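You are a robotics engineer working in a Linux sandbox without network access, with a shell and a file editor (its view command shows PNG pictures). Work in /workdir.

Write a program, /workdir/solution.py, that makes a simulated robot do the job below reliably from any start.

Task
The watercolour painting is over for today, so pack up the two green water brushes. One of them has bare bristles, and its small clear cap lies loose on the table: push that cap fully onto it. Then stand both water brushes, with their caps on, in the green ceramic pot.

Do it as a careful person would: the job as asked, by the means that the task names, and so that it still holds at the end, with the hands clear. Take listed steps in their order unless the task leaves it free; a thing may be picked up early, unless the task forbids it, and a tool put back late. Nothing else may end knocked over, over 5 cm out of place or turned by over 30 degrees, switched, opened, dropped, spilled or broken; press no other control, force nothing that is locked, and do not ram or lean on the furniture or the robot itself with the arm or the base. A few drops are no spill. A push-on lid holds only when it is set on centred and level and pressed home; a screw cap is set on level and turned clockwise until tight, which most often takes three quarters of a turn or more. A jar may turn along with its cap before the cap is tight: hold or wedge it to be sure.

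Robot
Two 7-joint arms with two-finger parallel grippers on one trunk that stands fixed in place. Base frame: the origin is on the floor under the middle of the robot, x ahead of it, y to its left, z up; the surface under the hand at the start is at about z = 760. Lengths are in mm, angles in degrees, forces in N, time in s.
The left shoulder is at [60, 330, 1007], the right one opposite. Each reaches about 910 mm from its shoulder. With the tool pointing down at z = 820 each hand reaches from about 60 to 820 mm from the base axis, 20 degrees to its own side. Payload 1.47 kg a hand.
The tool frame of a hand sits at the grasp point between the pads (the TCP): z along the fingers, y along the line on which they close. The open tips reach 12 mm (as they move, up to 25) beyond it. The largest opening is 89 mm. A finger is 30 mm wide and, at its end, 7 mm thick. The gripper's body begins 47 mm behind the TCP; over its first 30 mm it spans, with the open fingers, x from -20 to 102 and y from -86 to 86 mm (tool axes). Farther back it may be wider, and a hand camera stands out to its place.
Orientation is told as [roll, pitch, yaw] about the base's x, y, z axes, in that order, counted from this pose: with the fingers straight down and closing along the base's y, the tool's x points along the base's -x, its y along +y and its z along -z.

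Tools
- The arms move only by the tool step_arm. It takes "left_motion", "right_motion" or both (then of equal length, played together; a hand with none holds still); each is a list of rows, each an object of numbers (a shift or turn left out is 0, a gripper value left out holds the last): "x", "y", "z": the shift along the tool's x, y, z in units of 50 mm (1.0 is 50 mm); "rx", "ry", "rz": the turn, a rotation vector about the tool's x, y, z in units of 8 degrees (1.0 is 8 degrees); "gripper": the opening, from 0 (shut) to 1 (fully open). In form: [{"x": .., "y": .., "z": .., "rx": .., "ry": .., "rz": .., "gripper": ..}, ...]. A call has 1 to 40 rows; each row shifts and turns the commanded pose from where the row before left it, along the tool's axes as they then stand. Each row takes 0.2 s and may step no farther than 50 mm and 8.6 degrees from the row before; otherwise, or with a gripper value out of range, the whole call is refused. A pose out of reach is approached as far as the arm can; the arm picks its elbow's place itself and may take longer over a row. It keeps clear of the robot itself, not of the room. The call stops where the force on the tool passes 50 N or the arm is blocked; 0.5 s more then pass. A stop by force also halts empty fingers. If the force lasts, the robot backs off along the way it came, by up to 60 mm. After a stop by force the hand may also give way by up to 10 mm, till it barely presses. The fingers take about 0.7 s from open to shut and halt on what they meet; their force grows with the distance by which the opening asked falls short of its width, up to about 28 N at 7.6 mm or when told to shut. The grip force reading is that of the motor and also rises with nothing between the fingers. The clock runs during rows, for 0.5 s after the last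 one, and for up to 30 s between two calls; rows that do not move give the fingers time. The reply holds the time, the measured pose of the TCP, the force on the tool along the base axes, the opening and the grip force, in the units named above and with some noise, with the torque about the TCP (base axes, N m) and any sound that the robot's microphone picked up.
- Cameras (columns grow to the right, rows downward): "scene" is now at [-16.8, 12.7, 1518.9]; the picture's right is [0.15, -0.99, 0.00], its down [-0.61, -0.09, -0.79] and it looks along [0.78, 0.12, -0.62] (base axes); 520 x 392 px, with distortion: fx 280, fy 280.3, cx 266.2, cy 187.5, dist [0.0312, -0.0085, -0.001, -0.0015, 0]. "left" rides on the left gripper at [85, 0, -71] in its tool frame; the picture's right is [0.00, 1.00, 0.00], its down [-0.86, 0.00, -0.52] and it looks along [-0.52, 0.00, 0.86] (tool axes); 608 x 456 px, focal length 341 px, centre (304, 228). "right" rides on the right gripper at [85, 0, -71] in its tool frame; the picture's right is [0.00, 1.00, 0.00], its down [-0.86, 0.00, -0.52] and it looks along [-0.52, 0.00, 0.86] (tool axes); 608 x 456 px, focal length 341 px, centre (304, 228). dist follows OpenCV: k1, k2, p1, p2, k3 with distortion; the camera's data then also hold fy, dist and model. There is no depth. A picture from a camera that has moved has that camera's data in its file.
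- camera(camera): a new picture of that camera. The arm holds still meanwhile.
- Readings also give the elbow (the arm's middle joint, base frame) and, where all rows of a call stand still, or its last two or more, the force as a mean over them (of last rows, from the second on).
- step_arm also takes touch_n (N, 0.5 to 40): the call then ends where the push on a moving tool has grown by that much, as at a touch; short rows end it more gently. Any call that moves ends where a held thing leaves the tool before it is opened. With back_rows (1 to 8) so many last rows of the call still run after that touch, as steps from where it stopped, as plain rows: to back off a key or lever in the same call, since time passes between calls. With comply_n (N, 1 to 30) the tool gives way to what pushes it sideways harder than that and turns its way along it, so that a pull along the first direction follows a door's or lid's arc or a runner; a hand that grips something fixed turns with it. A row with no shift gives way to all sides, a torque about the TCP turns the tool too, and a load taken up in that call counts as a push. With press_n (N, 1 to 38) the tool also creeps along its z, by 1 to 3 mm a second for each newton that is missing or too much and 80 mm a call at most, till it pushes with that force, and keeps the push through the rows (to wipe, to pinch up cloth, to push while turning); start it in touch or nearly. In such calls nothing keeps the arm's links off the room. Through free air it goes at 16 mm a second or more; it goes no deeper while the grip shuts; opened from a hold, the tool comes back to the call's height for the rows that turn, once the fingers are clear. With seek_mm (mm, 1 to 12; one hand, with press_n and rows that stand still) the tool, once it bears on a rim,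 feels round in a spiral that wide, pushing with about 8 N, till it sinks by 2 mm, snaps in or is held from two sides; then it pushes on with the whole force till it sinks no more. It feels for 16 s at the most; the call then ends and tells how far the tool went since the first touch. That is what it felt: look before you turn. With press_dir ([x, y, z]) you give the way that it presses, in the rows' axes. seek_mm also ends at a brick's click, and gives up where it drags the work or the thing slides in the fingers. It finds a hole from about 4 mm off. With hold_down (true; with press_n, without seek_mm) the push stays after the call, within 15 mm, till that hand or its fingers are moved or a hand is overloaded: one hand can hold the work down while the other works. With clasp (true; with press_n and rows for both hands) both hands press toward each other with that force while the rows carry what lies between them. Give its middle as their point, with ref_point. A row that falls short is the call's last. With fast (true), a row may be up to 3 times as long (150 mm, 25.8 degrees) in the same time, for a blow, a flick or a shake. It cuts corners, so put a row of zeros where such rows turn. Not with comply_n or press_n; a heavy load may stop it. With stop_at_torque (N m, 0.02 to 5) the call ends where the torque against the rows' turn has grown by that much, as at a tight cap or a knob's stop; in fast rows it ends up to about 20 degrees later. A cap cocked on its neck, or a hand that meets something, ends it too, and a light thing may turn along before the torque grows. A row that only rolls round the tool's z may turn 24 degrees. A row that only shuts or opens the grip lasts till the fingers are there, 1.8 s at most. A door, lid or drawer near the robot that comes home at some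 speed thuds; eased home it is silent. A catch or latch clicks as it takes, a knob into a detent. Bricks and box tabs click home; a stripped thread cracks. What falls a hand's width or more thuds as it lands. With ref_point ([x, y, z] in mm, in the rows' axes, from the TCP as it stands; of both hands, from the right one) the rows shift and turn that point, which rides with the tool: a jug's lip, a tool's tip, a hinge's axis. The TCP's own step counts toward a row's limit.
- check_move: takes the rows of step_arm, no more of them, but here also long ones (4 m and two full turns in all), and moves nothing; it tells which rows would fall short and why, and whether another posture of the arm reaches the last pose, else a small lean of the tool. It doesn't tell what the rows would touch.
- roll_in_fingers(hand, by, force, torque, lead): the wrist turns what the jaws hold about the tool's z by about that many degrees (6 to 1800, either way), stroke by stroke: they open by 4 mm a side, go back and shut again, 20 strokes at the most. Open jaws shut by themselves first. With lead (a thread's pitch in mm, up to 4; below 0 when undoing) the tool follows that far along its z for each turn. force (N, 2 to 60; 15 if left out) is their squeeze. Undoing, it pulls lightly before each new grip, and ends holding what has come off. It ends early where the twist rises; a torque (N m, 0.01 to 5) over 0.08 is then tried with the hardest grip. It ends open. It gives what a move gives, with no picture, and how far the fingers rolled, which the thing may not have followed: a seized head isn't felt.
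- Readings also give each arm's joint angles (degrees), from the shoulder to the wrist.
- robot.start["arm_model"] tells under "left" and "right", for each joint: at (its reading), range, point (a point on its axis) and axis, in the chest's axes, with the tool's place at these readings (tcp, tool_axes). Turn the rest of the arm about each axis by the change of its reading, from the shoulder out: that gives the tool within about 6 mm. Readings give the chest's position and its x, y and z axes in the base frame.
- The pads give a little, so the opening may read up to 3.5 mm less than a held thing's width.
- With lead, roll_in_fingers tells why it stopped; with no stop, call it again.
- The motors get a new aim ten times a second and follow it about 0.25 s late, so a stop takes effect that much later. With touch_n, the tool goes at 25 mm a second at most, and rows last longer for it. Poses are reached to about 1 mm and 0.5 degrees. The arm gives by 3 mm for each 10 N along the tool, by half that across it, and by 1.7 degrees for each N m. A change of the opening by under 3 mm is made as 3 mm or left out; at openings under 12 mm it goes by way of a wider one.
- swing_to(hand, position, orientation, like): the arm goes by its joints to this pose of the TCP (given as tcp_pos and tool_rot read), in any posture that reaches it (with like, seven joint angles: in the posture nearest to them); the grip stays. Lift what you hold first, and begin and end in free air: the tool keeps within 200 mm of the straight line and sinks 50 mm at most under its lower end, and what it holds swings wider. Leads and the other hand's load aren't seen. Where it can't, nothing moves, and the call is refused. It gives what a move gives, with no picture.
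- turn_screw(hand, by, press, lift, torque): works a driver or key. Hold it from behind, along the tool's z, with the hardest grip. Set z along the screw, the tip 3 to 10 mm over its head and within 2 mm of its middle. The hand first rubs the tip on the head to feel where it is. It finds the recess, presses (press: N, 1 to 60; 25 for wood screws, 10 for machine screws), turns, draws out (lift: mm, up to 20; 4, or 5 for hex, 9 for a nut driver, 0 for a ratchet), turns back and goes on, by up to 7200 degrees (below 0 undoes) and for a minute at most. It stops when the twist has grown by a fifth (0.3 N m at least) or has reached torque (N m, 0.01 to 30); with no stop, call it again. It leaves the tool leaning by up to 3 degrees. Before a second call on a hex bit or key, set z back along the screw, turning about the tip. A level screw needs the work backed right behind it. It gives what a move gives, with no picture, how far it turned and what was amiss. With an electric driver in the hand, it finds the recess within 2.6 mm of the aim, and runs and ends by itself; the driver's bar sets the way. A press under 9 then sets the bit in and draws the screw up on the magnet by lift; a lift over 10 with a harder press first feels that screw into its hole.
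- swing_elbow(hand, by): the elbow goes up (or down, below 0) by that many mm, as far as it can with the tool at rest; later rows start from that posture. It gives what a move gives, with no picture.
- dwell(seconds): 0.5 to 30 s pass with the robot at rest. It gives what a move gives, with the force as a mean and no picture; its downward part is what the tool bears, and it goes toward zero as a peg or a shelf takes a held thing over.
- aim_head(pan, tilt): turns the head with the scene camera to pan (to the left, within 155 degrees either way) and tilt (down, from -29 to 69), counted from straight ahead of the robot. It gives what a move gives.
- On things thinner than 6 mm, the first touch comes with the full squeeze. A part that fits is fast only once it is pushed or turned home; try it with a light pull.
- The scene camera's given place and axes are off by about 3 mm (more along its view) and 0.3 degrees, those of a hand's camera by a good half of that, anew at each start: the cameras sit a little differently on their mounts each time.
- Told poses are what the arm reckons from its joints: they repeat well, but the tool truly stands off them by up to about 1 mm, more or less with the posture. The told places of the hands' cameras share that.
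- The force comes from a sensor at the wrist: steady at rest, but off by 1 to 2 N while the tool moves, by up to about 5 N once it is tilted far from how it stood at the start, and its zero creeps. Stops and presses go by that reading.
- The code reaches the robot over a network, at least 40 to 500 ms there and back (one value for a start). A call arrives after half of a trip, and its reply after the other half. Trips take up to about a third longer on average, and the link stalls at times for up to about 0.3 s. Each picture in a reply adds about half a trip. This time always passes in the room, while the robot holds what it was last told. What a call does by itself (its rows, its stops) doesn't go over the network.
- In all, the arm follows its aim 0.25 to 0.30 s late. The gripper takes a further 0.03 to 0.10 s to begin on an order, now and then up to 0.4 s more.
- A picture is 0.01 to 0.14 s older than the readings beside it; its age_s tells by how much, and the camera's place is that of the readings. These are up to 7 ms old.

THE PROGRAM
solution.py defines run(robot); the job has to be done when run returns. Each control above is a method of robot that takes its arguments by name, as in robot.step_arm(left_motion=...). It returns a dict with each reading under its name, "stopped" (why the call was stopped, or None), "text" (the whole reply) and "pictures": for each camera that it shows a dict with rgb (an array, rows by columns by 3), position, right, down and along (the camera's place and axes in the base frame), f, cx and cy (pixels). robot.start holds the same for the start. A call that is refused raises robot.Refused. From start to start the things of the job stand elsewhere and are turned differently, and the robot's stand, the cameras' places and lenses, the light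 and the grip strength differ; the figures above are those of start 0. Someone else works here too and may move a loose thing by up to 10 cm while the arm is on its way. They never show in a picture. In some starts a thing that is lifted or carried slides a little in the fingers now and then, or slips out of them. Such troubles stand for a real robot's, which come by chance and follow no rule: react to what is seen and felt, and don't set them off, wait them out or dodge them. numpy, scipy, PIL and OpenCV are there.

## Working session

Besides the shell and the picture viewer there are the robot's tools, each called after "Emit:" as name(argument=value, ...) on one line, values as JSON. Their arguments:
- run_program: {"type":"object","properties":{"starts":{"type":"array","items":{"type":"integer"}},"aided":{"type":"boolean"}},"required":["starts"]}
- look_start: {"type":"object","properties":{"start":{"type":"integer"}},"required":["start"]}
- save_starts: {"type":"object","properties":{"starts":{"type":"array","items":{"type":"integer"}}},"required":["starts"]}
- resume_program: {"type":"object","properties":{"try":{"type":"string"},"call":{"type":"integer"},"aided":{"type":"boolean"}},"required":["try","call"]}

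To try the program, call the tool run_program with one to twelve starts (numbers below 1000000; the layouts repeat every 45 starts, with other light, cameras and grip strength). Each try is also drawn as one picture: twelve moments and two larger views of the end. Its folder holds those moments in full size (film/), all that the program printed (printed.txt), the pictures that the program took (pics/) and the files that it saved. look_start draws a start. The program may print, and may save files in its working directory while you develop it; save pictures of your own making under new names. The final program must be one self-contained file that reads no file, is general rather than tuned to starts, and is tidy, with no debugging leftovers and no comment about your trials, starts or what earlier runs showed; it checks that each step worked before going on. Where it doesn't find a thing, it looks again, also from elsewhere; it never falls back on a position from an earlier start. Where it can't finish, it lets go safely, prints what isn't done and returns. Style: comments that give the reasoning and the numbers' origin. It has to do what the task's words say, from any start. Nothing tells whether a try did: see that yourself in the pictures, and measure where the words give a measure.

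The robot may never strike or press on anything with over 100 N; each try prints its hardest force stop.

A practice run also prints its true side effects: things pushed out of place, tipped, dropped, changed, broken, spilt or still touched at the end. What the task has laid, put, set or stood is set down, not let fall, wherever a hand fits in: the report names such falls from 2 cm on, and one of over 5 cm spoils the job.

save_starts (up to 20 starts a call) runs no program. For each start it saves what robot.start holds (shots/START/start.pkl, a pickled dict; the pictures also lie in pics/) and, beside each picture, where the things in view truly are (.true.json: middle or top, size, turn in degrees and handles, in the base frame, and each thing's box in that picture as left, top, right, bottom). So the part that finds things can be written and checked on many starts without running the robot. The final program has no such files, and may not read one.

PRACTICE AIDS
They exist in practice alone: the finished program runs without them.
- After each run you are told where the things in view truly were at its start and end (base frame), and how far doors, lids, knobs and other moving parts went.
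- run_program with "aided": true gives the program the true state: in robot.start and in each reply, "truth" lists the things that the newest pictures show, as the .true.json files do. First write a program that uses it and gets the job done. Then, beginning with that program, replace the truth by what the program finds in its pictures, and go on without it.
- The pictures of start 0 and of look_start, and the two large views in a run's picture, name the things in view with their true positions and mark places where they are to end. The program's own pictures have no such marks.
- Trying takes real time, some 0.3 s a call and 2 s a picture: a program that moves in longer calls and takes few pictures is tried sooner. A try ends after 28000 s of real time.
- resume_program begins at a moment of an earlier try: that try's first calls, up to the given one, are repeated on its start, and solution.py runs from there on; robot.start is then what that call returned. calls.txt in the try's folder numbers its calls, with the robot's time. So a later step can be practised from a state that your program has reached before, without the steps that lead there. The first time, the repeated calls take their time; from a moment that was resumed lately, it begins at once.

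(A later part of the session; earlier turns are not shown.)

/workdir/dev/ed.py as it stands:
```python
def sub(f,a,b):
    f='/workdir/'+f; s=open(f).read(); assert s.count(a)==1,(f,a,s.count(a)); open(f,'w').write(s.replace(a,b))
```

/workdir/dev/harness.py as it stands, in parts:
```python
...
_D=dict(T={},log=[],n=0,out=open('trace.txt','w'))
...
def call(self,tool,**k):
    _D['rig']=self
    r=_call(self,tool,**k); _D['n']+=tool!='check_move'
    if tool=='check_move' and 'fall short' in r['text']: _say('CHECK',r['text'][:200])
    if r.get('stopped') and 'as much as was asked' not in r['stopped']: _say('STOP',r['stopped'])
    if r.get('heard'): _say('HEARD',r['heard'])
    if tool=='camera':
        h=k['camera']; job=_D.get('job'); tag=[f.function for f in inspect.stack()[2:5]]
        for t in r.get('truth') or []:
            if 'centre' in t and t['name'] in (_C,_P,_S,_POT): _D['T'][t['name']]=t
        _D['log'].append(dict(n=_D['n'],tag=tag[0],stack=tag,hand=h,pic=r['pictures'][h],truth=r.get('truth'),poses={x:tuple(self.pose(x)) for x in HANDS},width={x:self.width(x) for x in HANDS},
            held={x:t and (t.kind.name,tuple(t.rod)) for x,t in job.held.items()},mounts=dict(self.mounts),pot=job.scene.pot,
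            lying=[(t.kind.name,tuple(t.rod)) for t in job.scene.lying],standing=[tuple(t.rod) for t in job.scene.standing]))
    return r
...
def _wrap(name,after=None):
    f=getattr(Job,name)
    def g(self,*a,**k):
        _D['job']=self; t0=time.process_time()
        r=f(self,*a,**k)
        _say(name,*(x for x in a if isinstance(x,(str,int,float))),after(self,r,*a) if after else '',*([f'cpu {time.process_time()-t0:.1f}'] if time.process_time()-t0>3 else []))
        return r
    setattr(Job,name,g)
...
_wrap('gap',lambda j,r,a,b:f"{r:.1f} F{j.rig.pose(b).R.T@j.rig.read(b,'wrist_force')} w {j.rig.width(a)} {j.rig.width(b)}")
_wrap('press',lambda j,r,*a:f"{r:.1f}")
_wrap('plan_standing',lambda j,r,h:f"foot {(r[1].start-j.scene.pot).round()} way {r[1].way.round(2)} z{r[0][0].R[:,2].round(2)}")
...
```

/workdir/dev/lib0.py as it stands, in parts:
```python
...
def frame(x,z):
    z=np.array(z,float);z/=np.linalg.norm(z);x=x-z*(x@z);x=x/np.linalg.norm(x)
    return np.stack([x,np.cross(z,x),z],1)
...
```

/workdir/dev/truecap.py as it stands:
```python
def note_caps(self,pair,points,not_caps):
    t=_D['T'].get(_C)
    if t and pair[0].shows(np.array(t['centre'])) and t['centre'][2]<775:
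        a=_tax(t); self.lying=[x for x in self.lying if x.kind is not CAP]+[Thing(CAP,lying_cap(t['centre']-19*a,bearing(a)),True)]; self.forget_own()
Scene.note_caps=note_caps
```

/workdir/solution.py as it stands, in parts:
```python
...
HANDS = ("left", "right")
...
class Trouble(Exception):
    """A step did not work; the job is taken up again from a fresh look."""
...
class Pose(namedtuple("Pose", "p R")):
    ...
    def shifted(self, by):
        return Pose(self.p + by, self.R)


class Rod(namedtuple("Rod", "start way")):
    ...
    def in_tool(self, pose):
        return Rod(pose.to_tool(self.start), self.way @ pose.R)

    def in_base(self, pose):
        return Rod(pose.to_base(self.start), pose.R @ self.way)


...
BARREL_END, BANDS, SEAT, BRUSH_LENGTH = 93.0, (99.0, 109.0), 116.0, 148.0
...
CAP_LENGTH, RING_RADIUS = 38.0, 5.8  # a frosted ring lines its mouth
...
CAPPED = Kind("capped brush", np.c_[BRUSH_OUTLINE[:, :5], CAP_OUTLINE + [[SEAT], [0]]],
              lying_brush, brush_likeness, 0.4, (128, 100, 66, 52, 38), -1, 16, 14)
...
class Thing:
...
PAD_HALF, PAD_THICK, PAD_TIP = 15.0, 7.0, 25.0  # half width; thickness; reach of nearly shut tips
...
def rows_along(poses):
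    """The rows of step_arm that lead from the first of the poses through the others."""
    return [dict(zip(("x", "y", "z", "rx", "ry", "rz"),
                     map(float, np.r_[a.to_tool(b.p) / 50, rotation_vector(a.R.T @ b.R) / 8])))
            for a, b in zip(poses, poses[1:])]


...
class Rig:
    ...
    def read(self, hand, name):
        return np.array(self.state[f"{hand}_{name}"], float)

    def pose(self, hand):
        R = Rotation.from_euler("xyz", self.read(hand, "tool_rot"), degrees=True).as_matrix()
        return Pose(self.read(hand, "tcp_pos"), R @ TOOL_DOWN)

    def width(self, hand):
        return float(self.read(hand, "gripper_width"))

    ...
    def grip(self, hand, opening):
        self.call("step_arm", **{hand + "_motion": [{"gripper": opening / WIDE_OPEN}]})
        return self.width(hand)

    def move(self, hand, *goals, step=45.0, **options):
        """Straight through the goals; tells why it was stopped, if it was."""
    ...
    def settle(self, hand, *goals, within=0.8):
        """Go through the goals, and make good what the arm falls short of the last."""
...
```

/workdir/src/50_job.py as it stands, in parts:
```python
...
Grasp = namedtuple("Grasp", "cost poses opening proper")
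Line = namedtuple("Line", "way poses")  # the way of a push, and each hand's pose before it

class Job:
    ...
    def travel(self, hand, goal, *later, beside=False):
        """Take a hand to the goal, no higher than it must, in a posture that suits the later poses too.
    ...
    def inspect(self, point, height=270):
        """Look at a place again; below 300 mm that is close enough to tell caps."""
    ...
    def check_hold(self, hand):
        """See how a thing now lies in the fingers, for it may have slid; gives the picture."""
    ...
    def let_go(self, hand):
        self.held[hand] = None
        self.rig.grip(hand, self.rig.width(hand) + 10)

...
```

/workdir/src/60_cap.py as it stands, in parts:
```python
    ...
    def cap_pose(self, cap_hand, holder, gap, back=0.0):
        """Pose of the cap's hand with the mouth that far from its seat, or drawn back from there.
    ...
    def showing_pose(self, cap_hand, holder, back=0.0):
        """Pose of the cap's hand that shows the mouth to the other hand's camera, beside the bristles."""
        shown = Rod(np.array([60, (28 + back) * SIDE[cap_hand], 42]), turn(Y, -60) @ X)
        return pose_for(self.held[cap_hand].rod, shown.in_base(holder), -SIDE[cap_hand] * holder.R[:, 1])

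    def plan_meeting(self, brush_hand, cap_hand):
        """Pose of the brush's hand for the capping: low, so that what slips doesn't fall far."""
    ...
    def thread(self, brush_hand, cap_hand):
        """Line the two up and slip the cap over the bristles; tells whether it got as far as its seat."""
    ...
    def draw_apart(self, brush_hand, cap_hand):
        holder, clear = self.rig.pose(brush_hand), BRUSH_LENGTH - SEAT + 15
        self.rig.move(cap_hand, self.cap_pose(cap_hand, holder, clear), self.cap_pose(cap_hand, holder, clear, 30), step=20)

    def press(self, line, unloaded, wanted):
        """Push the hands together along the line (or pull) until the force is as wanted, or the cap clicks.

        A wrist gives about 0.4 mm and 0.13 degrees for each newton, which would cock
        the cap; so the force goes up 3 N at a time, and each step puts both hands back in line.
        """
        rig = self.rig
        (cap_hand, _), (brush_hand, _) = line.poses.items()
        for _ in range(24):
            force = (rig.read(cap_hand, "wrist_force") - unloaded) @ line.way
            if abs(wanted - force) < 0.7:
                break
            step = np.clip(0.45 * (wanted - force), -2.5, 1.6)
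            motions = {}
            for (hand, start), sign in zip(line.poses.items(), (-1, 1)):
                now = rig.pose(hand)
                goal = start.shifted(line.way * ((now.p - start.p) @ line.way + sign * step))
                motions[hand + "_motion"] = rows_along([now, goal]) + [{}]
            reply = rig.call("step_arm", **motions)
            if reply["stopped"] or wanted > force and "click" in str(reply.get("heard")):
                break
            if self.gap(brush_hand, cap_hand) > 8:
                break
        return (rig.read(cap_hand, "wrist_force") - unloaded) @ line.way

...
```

View /workdir/v.png

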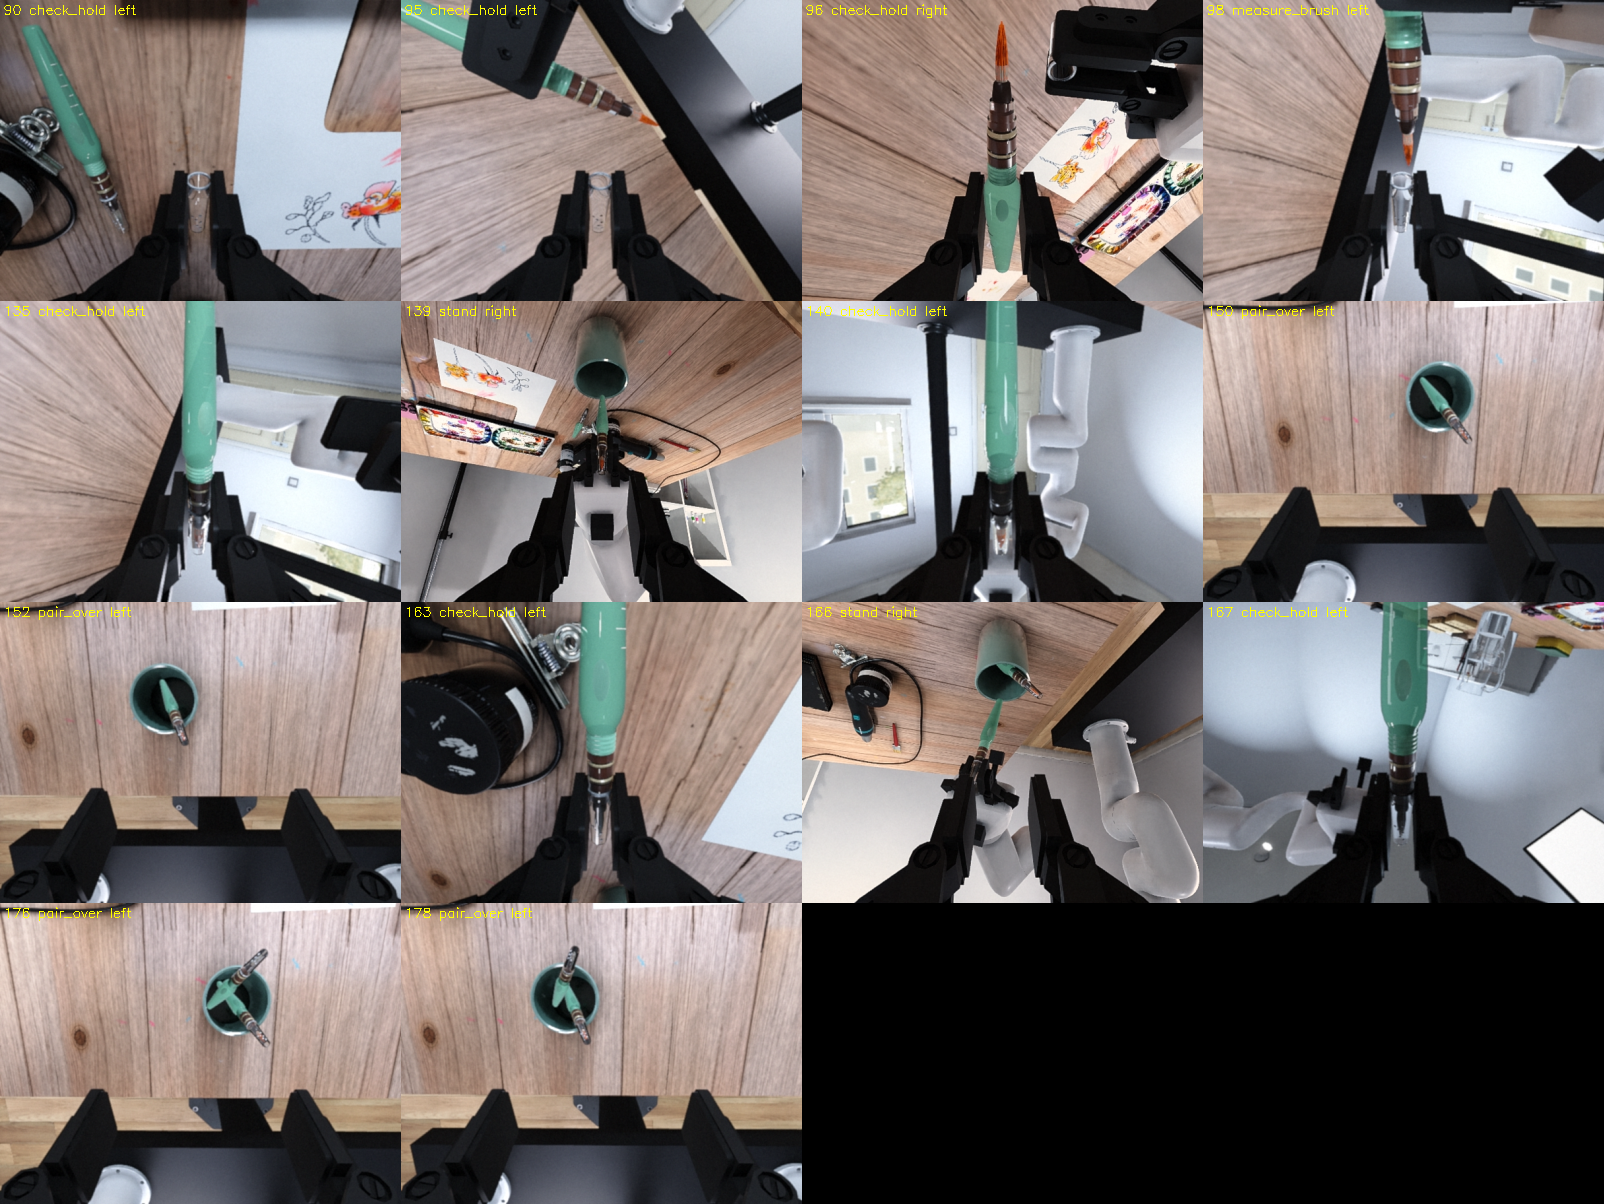

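```bash
cd /workdir; python3 - <<'E'
import sys; sys.path.insert(0,'dev')
from ed import sub
f='src/60_cap.py'
s=open(f).read()
a=s.index("    def press(self")
s=s[:a]+'''    def press(self, line, wanted):
        """Push the hands together along the line (or pull) until the force is as wanted or something gives.

        A wrist gives about 0.4 mm and 0.13 degrees for each newton, which would cock the cap;
        so the force goes up some 3 N at a time, and each step puts both hands back in line.
        Tells the force that was borne at the end.
        """
        rig = self.rig

        def force():
            return float((rig.read(line.cap_hand, "wrist_force") - line.unloaded) @ line.way)

        def span():
            return (rig.pose(line.cap_hand).p - rig.pose(line.brush_hand).p) @ line.way

        unloading = wanted == 0
        least, most = span() - 14, span() + 4
        for _ in range(24):
            if abs(wanted - force()) < 0.6 or not (unloading or least < span() < most):
                break
            if force() > 4:  # in touch: the snap takes 2 mm, and more than that is a slide in the fingers
                least = max(least, span() - 3)
            step = np.clip(0.45 * (wanted - force()), -3.5, 1.6)
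            motions = {}
            for hand, sign in ((line.cap_hand, -1), (line.brush_hand, 1)):
                now, start = rig.pose(hand), line.poses[hand]
                goal = start.shifted(line.way * ((now.p - start.p) @ line.way + sign * step))
                motions[hand + "_motion"] = rows_along([now, goal]) + [{}]
            reply = rig.call("step_arm", **motions)
            if not unloading and (reply["stopped"] or reply.get("heard")):
                break
        return force()

    def regrip(self, line, s):
        """Open the cap's hand, take it along the brush till the pads' middle is at s, and shut it."""
        rig, hand = self.rig, line.cap_hand
        self.press(line, 0)
        rig.grip(hand, 24)
        rig.settle(line.brush_hand, line.poses[line.brush_hand])
        self.check_hold(line.brush_hand)  # the push may have moved the brush in the fingers
        tail = self.held[line.brush_hand].rod.in_base(rig.pose(line.brush_hand)).start
        start = line.poses[hand]
        # 4 mm deeper than the table allowed, so that all of the cap's end meets the pads.
        goal = start.shifted((s - (start.p - tail) @ line.way) * line.way + 4 * start.R[:, 2])
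        rig.settle(hand, goal)
        rig.grip(hand, 0)
        return goal

    def cap_holds(self, line):
        """Try the cap with a light pull, the pads clear of the collar; a seated cap bears 5 N at least."""
        self.regrip(line, SEAT + PAD_HALF + 4)
        if self.rig.width(line.cap_hand) < 5:
            raise Trouble("the cap has fallen off")
        return self.press(line, -3.3) < -2.3

    def put_cap_on(self, brush_hand, cap_hand):
        rig = self.rig
        holder = self.plan_meeting(brush_hand, cap_hand)
        self.travel(brush_hand, holder)
        self.travel(cap_hand, self.showing_pose(cap_hand, holder, 60), self.cap_pose(cap_hand, holder, 45, 28),
                    self.cap_pose(cap_hand, holder, 0), beside=True)
        if not any(self.thread(brush_hand, cap_hand) for _ in range(3)):
            raise Trouble("the cap does not go over the bristles")
        rig.call("dwell", seconds=0.5)
        line = Line(brush_hand, cap_hand, self.held[brush_hand].rod.in_base(rig.pose(brush_hand)).way,
                    {hand: rig.pose(hand) for hand in HANDS}, rig.read(cap_hand, "wrist_force"))
        # A push fit takes up to about 35 N; the robot stops itself at 50 N.
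        self.press(line, 42)
        if not self.cap_holds(line):
            # The pads' friction gives out at about the same force; the edge of shut fingers on its end doesn't.
            self.press(line, 10)
            self.regrip(line, SEAT + CAP_LENGTH + PAD_HALF + 7)
            self.press(line, 44)
            if not self.cap_holds(line):
                self.draw_apart(brush_hand, cap_hand)
                raise Trouble("the cap does not hold")
        self.regrip(line, CAPPED.holds[0])
        rod = self.held[brush_hand].rod.in_base(rig.pose(brush_hand))
        self.held[cap_hand] = Thing(CAPPED, rod.in_tool(rig.pose(cap_hand)))
        self.let_go(brush_hand)
        now = rig.pose(brush_hand)
        rig.move(brush_hand, now.shifted(-70 * now.R[:, 2]))
        self.check_hold(cap_hand)
'''
open(f,'w').write(s)
sub('src/50_job.py','''Line = namedtuple("Line", "way poses")  # the way of a push, and each hand's pose before it''','''# The way of a push, and each hand's pose and the force on the cap's hand before it.
Line = namedtuple("Line", "brush_hand cap_hand way poses unloaded")''')
sub('dev/harness.py',"_wrap('press',lambda j,r,*a:f\"{r:.1f}\")","_wrap('press',lambda j,r,l,*a:f\"{r:.1f} seq {_D.pop('seq',[])} F{j.rig.pose(l.cap_hand).R.T@(j.rig.read(l.cap_hand,'wrist_force')-l.unloaded)}\")\n_wrap('regrip',lambda j,r,l,*a:f\"w {j.rig.width(l.cap_hand)}\")")
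sub('dev/harness.py',"    if tool=='camera':","""    if tool=='step_arm' and 'left_motion' in k and 'right_motion' in k:
        l=inspect.stack()[1].frame.f_locals.get('line')
        if l: _D.setdefault('seq',[]).append(f"{(self.read(l.cap_hand,'wrist_force')-l.unloaded)@l.way:.0f}/{((self.pose(l.cap_hand).p-l.poses[l.cap_hand].p)-(self.pose(l.brush_hand).p-l.poses[l.brush_hand].p))@l.way:.1f}")
    if tool=='camera':""")
s=open('dev/harness.py').read().replace("seq {_D.pop('seq',[])}","seq {' '.join(_D.pop('seq',[]))}"); open('dev/harness.py','w').write(s)
E
cat src/*.py dev/harness.py dev/truecap.py | sed 's/self.press(line, 42)/self.press(line, 12)/' > solution.py; python3 -c "import solution"
```

```text
(no output)
```

Emit:
run_program(starts=[6,5,10], aided=true)

```text
start 6: the program crashed; ended at 297 s after 177 calls; force stops 0; side effects: water brush cap is still touched; picture: runs/016_start6/film.png
truly, at the start (base frame, mm): painting water brush middle [652.0, -182.0, 768.0], turned -179.0 degrees; spare water brush middle [705.0, 197.0, 768.0], turned -79.0 degrees; brush pot middle [451.0, 119.0, 810.0], turned 34.0 degrees; stamped watercolour card middle [667.0, -9.0, 760.0], its own corners [[584.0, 87.0, 760.0], [593.0, -131.0, 760.0], [722.0, -125.0, 760.0], [794.0, 96.0, 760.0]], 100% lying open; black gesso jar lid middle [669.0, 270.0, 814.0], turned 5.0 degrees; spare water brush cap middle [646.0, 185.0, 771.0], turned -79.0 degrees; black gesso jar middle [669.0, 270.0, 789.0], turned 5.0 degrees; upper clip handle middle [712.0, 235.0, 770.0], turned to -0.0 degrees (shut 0.0, open 24.0); heat tool switch middle [719.0, 375.0, 804.0], slid to 0.0 (shut 0.0, open 8.0)
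truly, at the end (base frame, mm): painting water brush middle [390.0, 91.0, 768.0], turned -111.0 degrees; spare water brush middle [705.0, 197.0, 768.0], turned -79.0 degrees; painting water brush cap middle [439.0, 86.0, 1019.0], turned -59.0 degrees; brush pot middle [451.0, 119.0, 810.0], turned 34.0 degrees; spare water brush cap middle [646.0, 185.0, 771.0], turned -79.0 degrees; black gesso jar lid middle [669.0, 270.0, 814.0], turned 5.0 degrees; stamped watercolour card middle [667.0, -9.0, 760.0], its own corners [[584.0, 87.0, 760.0], [593.0, -131.0, 760.0], [722.0, -125.0, 760.0], [794.0, 96.0, 760.0]], 100% lying open; black gesso jar middle [669.0, 270.0, 789.0], turned 5.0 degrees; upper clip handle middle [712.0, 235.0, 770.0], turned to -0.0 degrees (shut 0.0, open 24.0); wide letter clip middle [715.0, 231.0, 764.0], turned -142.0 degrees; heat tool switch middle [719.0, 375.0, 804.0], slid to 0.0 (shut 0.0, open 8.0)
truly, parts that move: upper clip handle turns from 0 (shut) to 24 (open) degrees: -0 at the start, -0 to -0 on the way, -0 at the end; heat tool switch slides from 0 (shut) to 8 (open) mm: 0 at the start, 0 to 0 on the way, 0 at the end; journal cover turns from 0 (shut) to 189 (open) degrees: -0 at the start, -0 to -0 on the way, -0 at the end
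Trying again: the capped brush can't be made out in the fingers.
Trying again: the capped brush can't be made out in the fingers.
dev stop

start 5: the program ran to its end; ended at 351 s after 270 calls; force stops 0; side effects: none; picture: runs/016_start5/film.png
truly, at the start (base frame, mm): painting water brush middle [652.0, -182.0, 768.0], turned -179.0 degrees; brush pot top [566.0, -180.0, 767.0], turned -19.0 degrees; spare water brush middle [705.0, 197.0, 768.0], turned -79.0 degrees; brush pot middle [566.0, -180.0, 810.0], turned -19.0 degrees; stamped watercolour card middle [667.0, -9.0, 760.0], its own corners [[584.0, 87.0, 760.0], [593.0, -131.0, 760.0], [722.0, -125.0, 760.0], [794.0, 96.0, 760.0]], 100% lying open; spare water brush cap middle [646.0, 185.0, 771.0], turned -79.0 degrees; black gesso jar lid middle [669.0, 270.0, 814.0], turned 5.0 degrees; black gesso jar middle [669.0, 270.0, 789.0], turned 5.0 degrees
truly, at the end (base frame, mm): painting water brush middle [563.0, -190.0, 830.0], turned -161.0 degrees; spare water brush middle [579.0, -203.0, 839.0], turned 10.0 degrees; flat gesso brush middle [659.0, 534.0, 765.0], turned -2.0 degrees; white art board middle [660.0, -500.0, 761.0], turned -3.0 degrees; heat tool cord middle [695.0, 540.0, 767.0]; black ink pad lid middle [660.0, -720.0, 774.0], turned -94.0 degrees; black ink pad middle [660.0, -720.0, 767.0], turned -94.0 degrees; painting water brush cap middle [564.0, -224.0, 880.0], turned -146.0 degrees; spare water brush cap middle [573.0, -220.0, 896.0], turned 10.0 degrees; heat tool middle [722.0, 411.0, 782.0], turned 86.0 degrees; black gesso jar lid middle [669.0, 270.0, 814.0], turned 5.0 degrees; black gesso jar middle [669.0, 270.0, 789.0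], turned 5.0 degrees
truly, parts that move: upper clip handle turns from 0 (shut) to 24 (open) degrees: -0 at the start, -0 to -0 on the way, -0 at the end; heat tool switch slides from 0 (shut) to 8 (open) mm: 0 at the start, 0 to 0 on the way, 0 at the end; journal cover turns from 0 (shut) to 189 (open) degrees: -0 at the start, -0 to -0 on the way, -0 at the end

start 10: the program crashed; ended at 263 s after 176 calls; force stops 0; side effects: water brush cap is still touched; water brush was dropped, not set down; picture: runs/016_start10/film.png
truly, at the start (base frame, mm): painting water brush middle [602.0, -132.0, 768.0], turned -179.0 degrees; spare water brush middle [655.0, 247.0, 768.0], turned -79.0 degrees; black ink pad lid middle [610.0, -670.0, 774.0], turned -94.0 degrees; black ink pad middle [610.0, -670.0, 767.0], turned -94.0 degrees; white art board middle [610.0, -450.0, 761.0], turned -3.0 degrees; brush pot middle [496.0, 199.0, 810.0], turned -166.0 degrees; tulip rubber stamp middle [785.0, -635.0, 771.0], turned -87.0 degrees; peony rubber stamp middle [790.0, -525.0, 771.0], turned -95.0 degrees; black gesso jar lid middle [619.0, 320.0, 814.0], turned 5.0 degrees; sprig rubber stamp middle [780.0, -420.0, 771.0], turned -86.0 degrees; spare water brush cap middle [596.0, 235.0, 771.0], turned -79.0 degrees; black gesso jar middle [619.0, 320.0, 789.0], turned 5.0 degrees; quarter sheet of kitchen paper middle [675.0, -295.0, 760.0], its own corners [[613.0, -248.0, 760.0], [628.0, -357.0, 760.0], [737.0, -342.0, 760.0], [722.0, -233.0, 760.0]], 100% lying open; upper clip handle middle [662.0, 285.0, 770.0], turned to -0.0 degrees (shut 0.0, open 24.0); heat tool switch middle [669.0, 425.0, 804.0], slid to 0.0 (shut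 0.0, open 8.0); wide letter clip middle [665.0, 281.0, 764.0], turned -142.0 degrees
truly, at the end (base frame, mm): painting water brush middle [446.0, 139.0, 768.0], turned -117.0 degrees; spare water brush middle [655.0, 247.0, 768.0], turned -79.0 degrees; painting water brush cap middle [461.0, 205.0, 1022.0], turned -111.0 degrees; brush pot middle [496.0, 199.0, 810.0], turned -166.0 degrees; black gesso jar lid middle [619.0, 320.0, 814.0], turned 5.0 degrees; spare water brush cap middle [596.0, 235.0, 771.0], turned -79.0 degrees; black gesso jar middle [619.0, 320.0, 789.0], turned 5.0 degrees; upper clip handle middle [662.0, 285.0, 770.0], turned to -0.0 degrees (shut 0.0, open 24.0); wide letter clip middle [665.0, 281.0, 764.0], turned -142.0 degrees; stamped watercolour card middle [617.0, 41.0, 760.0], its own corners [[534.0, 137.0, 760.0], [543.0, -81.0, 760.0], [672.0, -75.0, 760.0], [744.0, 146.0, 760.0]], 100% lying open; heat tool switch middle [669.0, 425.0, 804.0], slid to 0.0 (shut 0.0, open 8.0); matte medium cap middle [794.0, 268.0, 863.0], turned -38.0 degrees; matte medium bottle middle [794.0, 268.0, 814.0], turned -38.0 degrees; heat tool middle [672.0, 461.0, 782.0], turned 86.0 degrees; watercolour palette middle [822.0, 44.0, 768.0], turned -88.0 degrees
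truly, parts that move: upper clip handle turns from 0 (shut) to 24 (open) degrees: -0 at the start, -0 to -0 on the way, -0 at the end; heat tool switch slides from 0 (shut) to 8 (open) mm: 0 at the start, 0 to 0 on the way, 0 at the end; journal cover turns from 0 (shut) to 189 (open) degrees: -0 at the start, -0 to -0 on the way, -0 at the end
Trying again: the capped brush can't be made out in the fingers.
Trying again: the capped brush can't be made out in the fingers.
dev stop
```

```bash
cd /workdir; for s in 6 5 10; do echo == $s; sed -n '/plan_meeting/,$p' runs/016_start$s/trace.txt | cut -c1-230 | head -42; done
```

```text
== 6
[85 170] plan_meeting right left [ 530. -119.  897.] z[ 0.26  0.23 -0.94]
[86 177] park left 
[90 190] check_hold left cap c[-5.6  0.3 19.5] w[-1.   -0.01  0.03] 12.4 true[-6.   0.6 20. ] [0.83]
[91 190] check_hold right bare brush c[ 7.6  0.1 17.4] w[ 1.    0.01 -0.03] 19.2 true[ 7.3  0.5 17.4] [0.84]
[91 190] measure_cap right left cap c[-6.   0.3 20. ] w[-1.   -0.01  0.03] 12.4 true[-6.   0.6 20. ] [0.69]
[94 196] measure_brush right left bare brush c[ 7.8  0.1 18.6] w[ 1.    0.01 -0.06] 19.2 true[ 7.1  0.2 17.3] | cap c[-5.2  0.  20. ] w[-1.   -0.01  0.03] 12.4 true[-5.7  1.3 20.1] [0.65, 0.52]
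[96 201] gap right left -0.6 F[-3.61  1.58  1.42] w 19.2 12.4
[102 209] press 12 11.9 seq 3/-0.2 6/-0.2 10/-0.6 11/-0.6 12/-0.6 F[-11.94   1.25   0.34]
[104 211] press 0 0.4 seq 5/0.1 0/0.1 F[-0.36 -1.43  0.23]
[107 214] check_hold right bare brush c[10.6  0.3 13.9] w[ 1.    0.   -0.03] 19.2 true[ 8.  -0.1 18.1] [0.64]
[109 217] regrip 135.0 w 11.5
[109 217] press -3.3 -3.1 seq  F[ 3.12 -0.43 -0.52]
[110 218] press 0 -0.4 seq -0/9.8 F[ 0.48 -0.41  1.71]
[113 221] check_hold right bare brush c[ 7.7  0.1 17.3] w[ 1.    0.   -0.01] 19.2 true[ 7.4 -0.1 17.8] [0.74]
[115 224] regrip 128 w 12.4
[118 227] check_hold left capped brush c[62.5 -1.7  0.6] w[-0.96 -0.02  0.28] 12.4 true[56.2 -4.2 14.6] [0.55]
[118 227] plan_standing left foot [ 25.  -9. -93.] way [-0.3  -0.17  0.94] z[-0.86 -0.5  -0.06] cpu 3.5
[119 237] park right 
[120 242] HEARD thud, thud
[123 249] TROUBLE the capped brush can't be made out in the fingers
[124 252] recover 
[124 252] plan_standing left foot [ 25.  -9. -93.] way [-0.3  -0.17  0.94] z[-0.86 -0.5  -0.06] cpu 4.0
[125 263] park right 
[129 273] TROUBLE the capped brush can't be made out in the fingers
[130 275] recover 
[130 275] plan_standing left foot [ 25.  -9. -93.] way [-0.3  -0.17  0.94] z[-0.86 -0.5  -0.06] cpu 3.4
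[131 286] park right 
[135 296] TROUBLE the capped brush can't be made out in the fingers
== 5
[100 158] plan_meeting right left [531. -39. 896.] z[ 0.26  0.22 -0.94]
[101 165] park left 
[106 175] check_hold left cap c[-5.1  0.2 20.7] w[-1.   -0.    0.07] 12.3 true[-5.6  0.2 20.4] [0.67]
[107 175] check_hold right bare brush c[ 8.1  0.1 16.8] w[ 1.   -0.   -0.03] 19.3 true[ 7.8 -0.7 18. ] [0.84]
[107 175] measure_cap right left cap c[-5.5  0.2 21.2] w[-1.   -0.    0.07] 12.3 true[-5.6  0.2 20.4] [0.65]
[110 180] measure_brush right left bare brush c[ 9.1  0.1 19.8] w[ 1.   -0.   -0.07] 19.3 true[ 7.7 -0.6 18. ] | cap c[-6.3  0.  21.2] w[-1.   -0.    0.07] 12.3 true[-6.3  1.  20.8] [0.91, 0.51]
[114 186] gap right left 0.7 F[ 0.25 -0.03 -0.45] w 19.3 12.3
[119 191] press 12 11.5 seq 4/-1.4 6/-1.4 9/-1.4 12/-1.3 F[-11.5    1.39   0.73]
[122 195] press 0 0.1 seq 5/-1.1 2/-0.8 0/-0.3 F[-0.13 -0.38 -0.16]
[125 197] check_hold right bare brush c[13.5  0.2 10.4] w[ 1.   -0.01 -0.08] 19.3 true[ 9.  -0.7 18.3] [0.66]
[127 199] regrip 135.0 w 11.5
[129 201] press -3.3 -1.3 seq -1/14.3 -1/16.8 F[1.58 0.03 3.96]
[136 209] press 10 10.1 seq 1/17.0 2/15.3 3/11.9 5/11.5 8/11.5 9/11.4 10/11.4 F[-9.42  0.31  9.97]
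[139 212] press 0 0.2 seq 4/11.6 1/12.0 0/12.2 F[ 0.44 -2.16  9.83]
[142 215] check_hold right bare brush c[11.   0.6 13.7] w[ 1.    0.04 -0.05] 19.3 true[ 8.8 -0.6 18.4] [0.59]
[146 220] regrip 176.0 w 0.0
[155 229] HEARD snap
[155 229] press 44 14.1 seq 0/48.1 0/45.2 0/41.7 3/40.2 5/40.0 8/39.5 10/39.6 13/39.1 14/37.5 F[-14.2   -0.12  -1.05]
[158 232] press 0 0.4 seq 9/38.0 4/38.9 0/39.0 F[-0.4  -0.3   0.13]
[161 235] check_hold right bare brush c[ 8.3  0.3 17.1] w[ 1.    0.05 -0.  ] 19.3 true[ 8.9 -0.3 18. ] [0.81]
[163 237] regrip 135.0 w 12.9
[164 238] press -3.3 -3.1 seq -3/7.1 F[ 3.22 -0.2   2.21]
[166 240] press 0 -0.2 seq -1/6.8 -0/6.8 F[0.69 1.02 6.43]
[169 243] check_hold right bare brush c[ 4.7  0.2 21.3] w[1.   0.05 0.01] 19.3 true[ 8.6 -0.6 18.5] [0.68]
[173 248] regrip 128 w 13.2
[176 250] check_hold left capped brush c[44.6  0.1 22. ] w[-1.   -0.07  0.04] 13.2 true[51.1  1.1 12.5] [0.54]
[176 250] plan_standing left foot [ -9.  14. -93.] way [-0.09 -0.33  0.94] z[-0.25 -0.92 -0.3 ] cpu 3.9
[177 259] park right 
[181 268] check_hold left capped brush c[44.6  0.7 21.1] w[-1.   -0.04  0.05] 13.2 true[49.6  0.3 12.6] [0.5]
[184 277] feel_down left early 4.7
[187 286] park left 
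[193 295] look_into_pot ['capped brush [ 558.6 -167.3  767. ] [-0.09 -0.33  0.94]']
[193 295] plan_grasp left capped brush cost 1.7 proper True [127.8   1.6  24.3] z[-0.04  0.24 -0.97]
[196 301] sight left capped brush [778.4 211.4 764.4] [-0.98 -0.18  0.05] [0.53]
[200 304] sight left capped brush [778.7 212.1 764.4] [-0.98 -0.19  0.05] [0.53]
[202 307] feel_down left early -0.7
[206 310] check_hold left capped brush c[49.7  0.7 24.8] w[-1.   -0.01  0.03] 13.2 true[52.6  1.1 19.8] [0.65]
[206 310] plan_standing left foot [ 20.   3. -93.] way [-0.   -0.21  0.98] z[-0.   -0.98 -0.18]
[207 315] park right 
[211 325] check_hold left capped brush c[49.8  0.4 23.9] w[-1.   -0.02  0.07] 13.2 true[51.9  0.1 21. ] [0.47]
[214 333] feel_down left early 3.2
[217 342] park left 
== 10
[78 141] plan_meeting right left [531. -39. 897.] z[ 0.25  0.23 -0.94]
[79 148] park left 
[84 159] check_hold left cap c[-5.1 -0.1 22.3] w[-0.99 -0.    0.13] 12.5 true[-5.3 -0.6 20.5] [0.89]
[85 159] check_hold right bare brush c[ 8.8  0.2 16.5] w[ 1.    0.   -0.03] 19.2 true[ 6.9 -0.5 17.6] [0.81]
[85 159] measure_cap right left cap c[-5.8 -0.  23.1] w[-0.99 -0.    0.13] 12.5 true[-5.3 -0.6 20.5] [0.81]
[88 164] measure_brush right left bare brush c[ 7.7  0.2 18.5] w[ 1.    0.   -0.06] 19.2 true[ 7.  -0.6 17.5] | cap c[-5.2 -0.1 23.1] w[-0.99 -0.    0.13] 12.5 true[-4.9 -0.1 20.3] [0.9, 0.5]
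[90 169] gap right left 0.9 F[-0.45  0.12 -0.14] w 19.2 12.5
[97 178] press 12 12.5 seq 3/-0.3 5/-0.2 8/-0.1 11/-0.3 11/-0.2 13/-0.2 F[-12.47  -0.5    1.03]
[101 183] press 0 -0.3 seq 7/-0.1 2/0.4 1/0.1 -0/0.1 F[ 0.28 -1.69 -0.62]
[104 186] check_hold right bare brush c[10.9  0.2 14. ] w[ 1.    0.01 -0.05] 19.2 true[ 7.4 -0.4 17.7] [0.6]
[107 190] regrip 135.0 w 11.5
[112 196] press -3.3 -2.7 seq -1/13.3 -2/14.1 -2/14.3 -2/15.0 -3/16.3 F[ 3.56 -0.63  6.88]
[113 197] press 0 -0.4 seq -0/15.9 F[ 1.4  -0.08  7.68]
[117 202] check_hold right bare brush c[ 8.4  0.4 17.6] w[ 1.    0.05 -0.01] 19.2 true[ 8.1  0.3 17.1] [0.71]
[121 208] regrip 128 w 12.5
[124 211] check_hold left capped brush c[62.  -3.3  0.4] w[-0.95 -0.01  0.31] 12.5 true[56.4 -6.4 12.6] [0.49]
[124 211] plan_standing left foot [  5.  26. -93.] way [-0.3  -0.17  0.94] z[-0.35 -0.93  0.05]
[125 219] park right 
[126 224] HEARD thud
[129 228] TROUBLE the capped brush can't be made out in the fingers
[130 231] recover 
[130 231] plan_standing left foot [  5.  26. -93.] way [-0.3  -0.17  0.94] z[-0.35 -0.93  0.05]
[131 238] park right 
[135 245] TROUBLE the capped brush can't be made out in the fingers
[136 247] recover 
[136 247] plan_standing left foot [  5.  26. -93.] way [-0.3  -0.17  0.94] z[-0.35 -0.93  0.05]
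[138 255] park right 
[142 262] TROUBLE the capped brush can't be made out in the fingers
```

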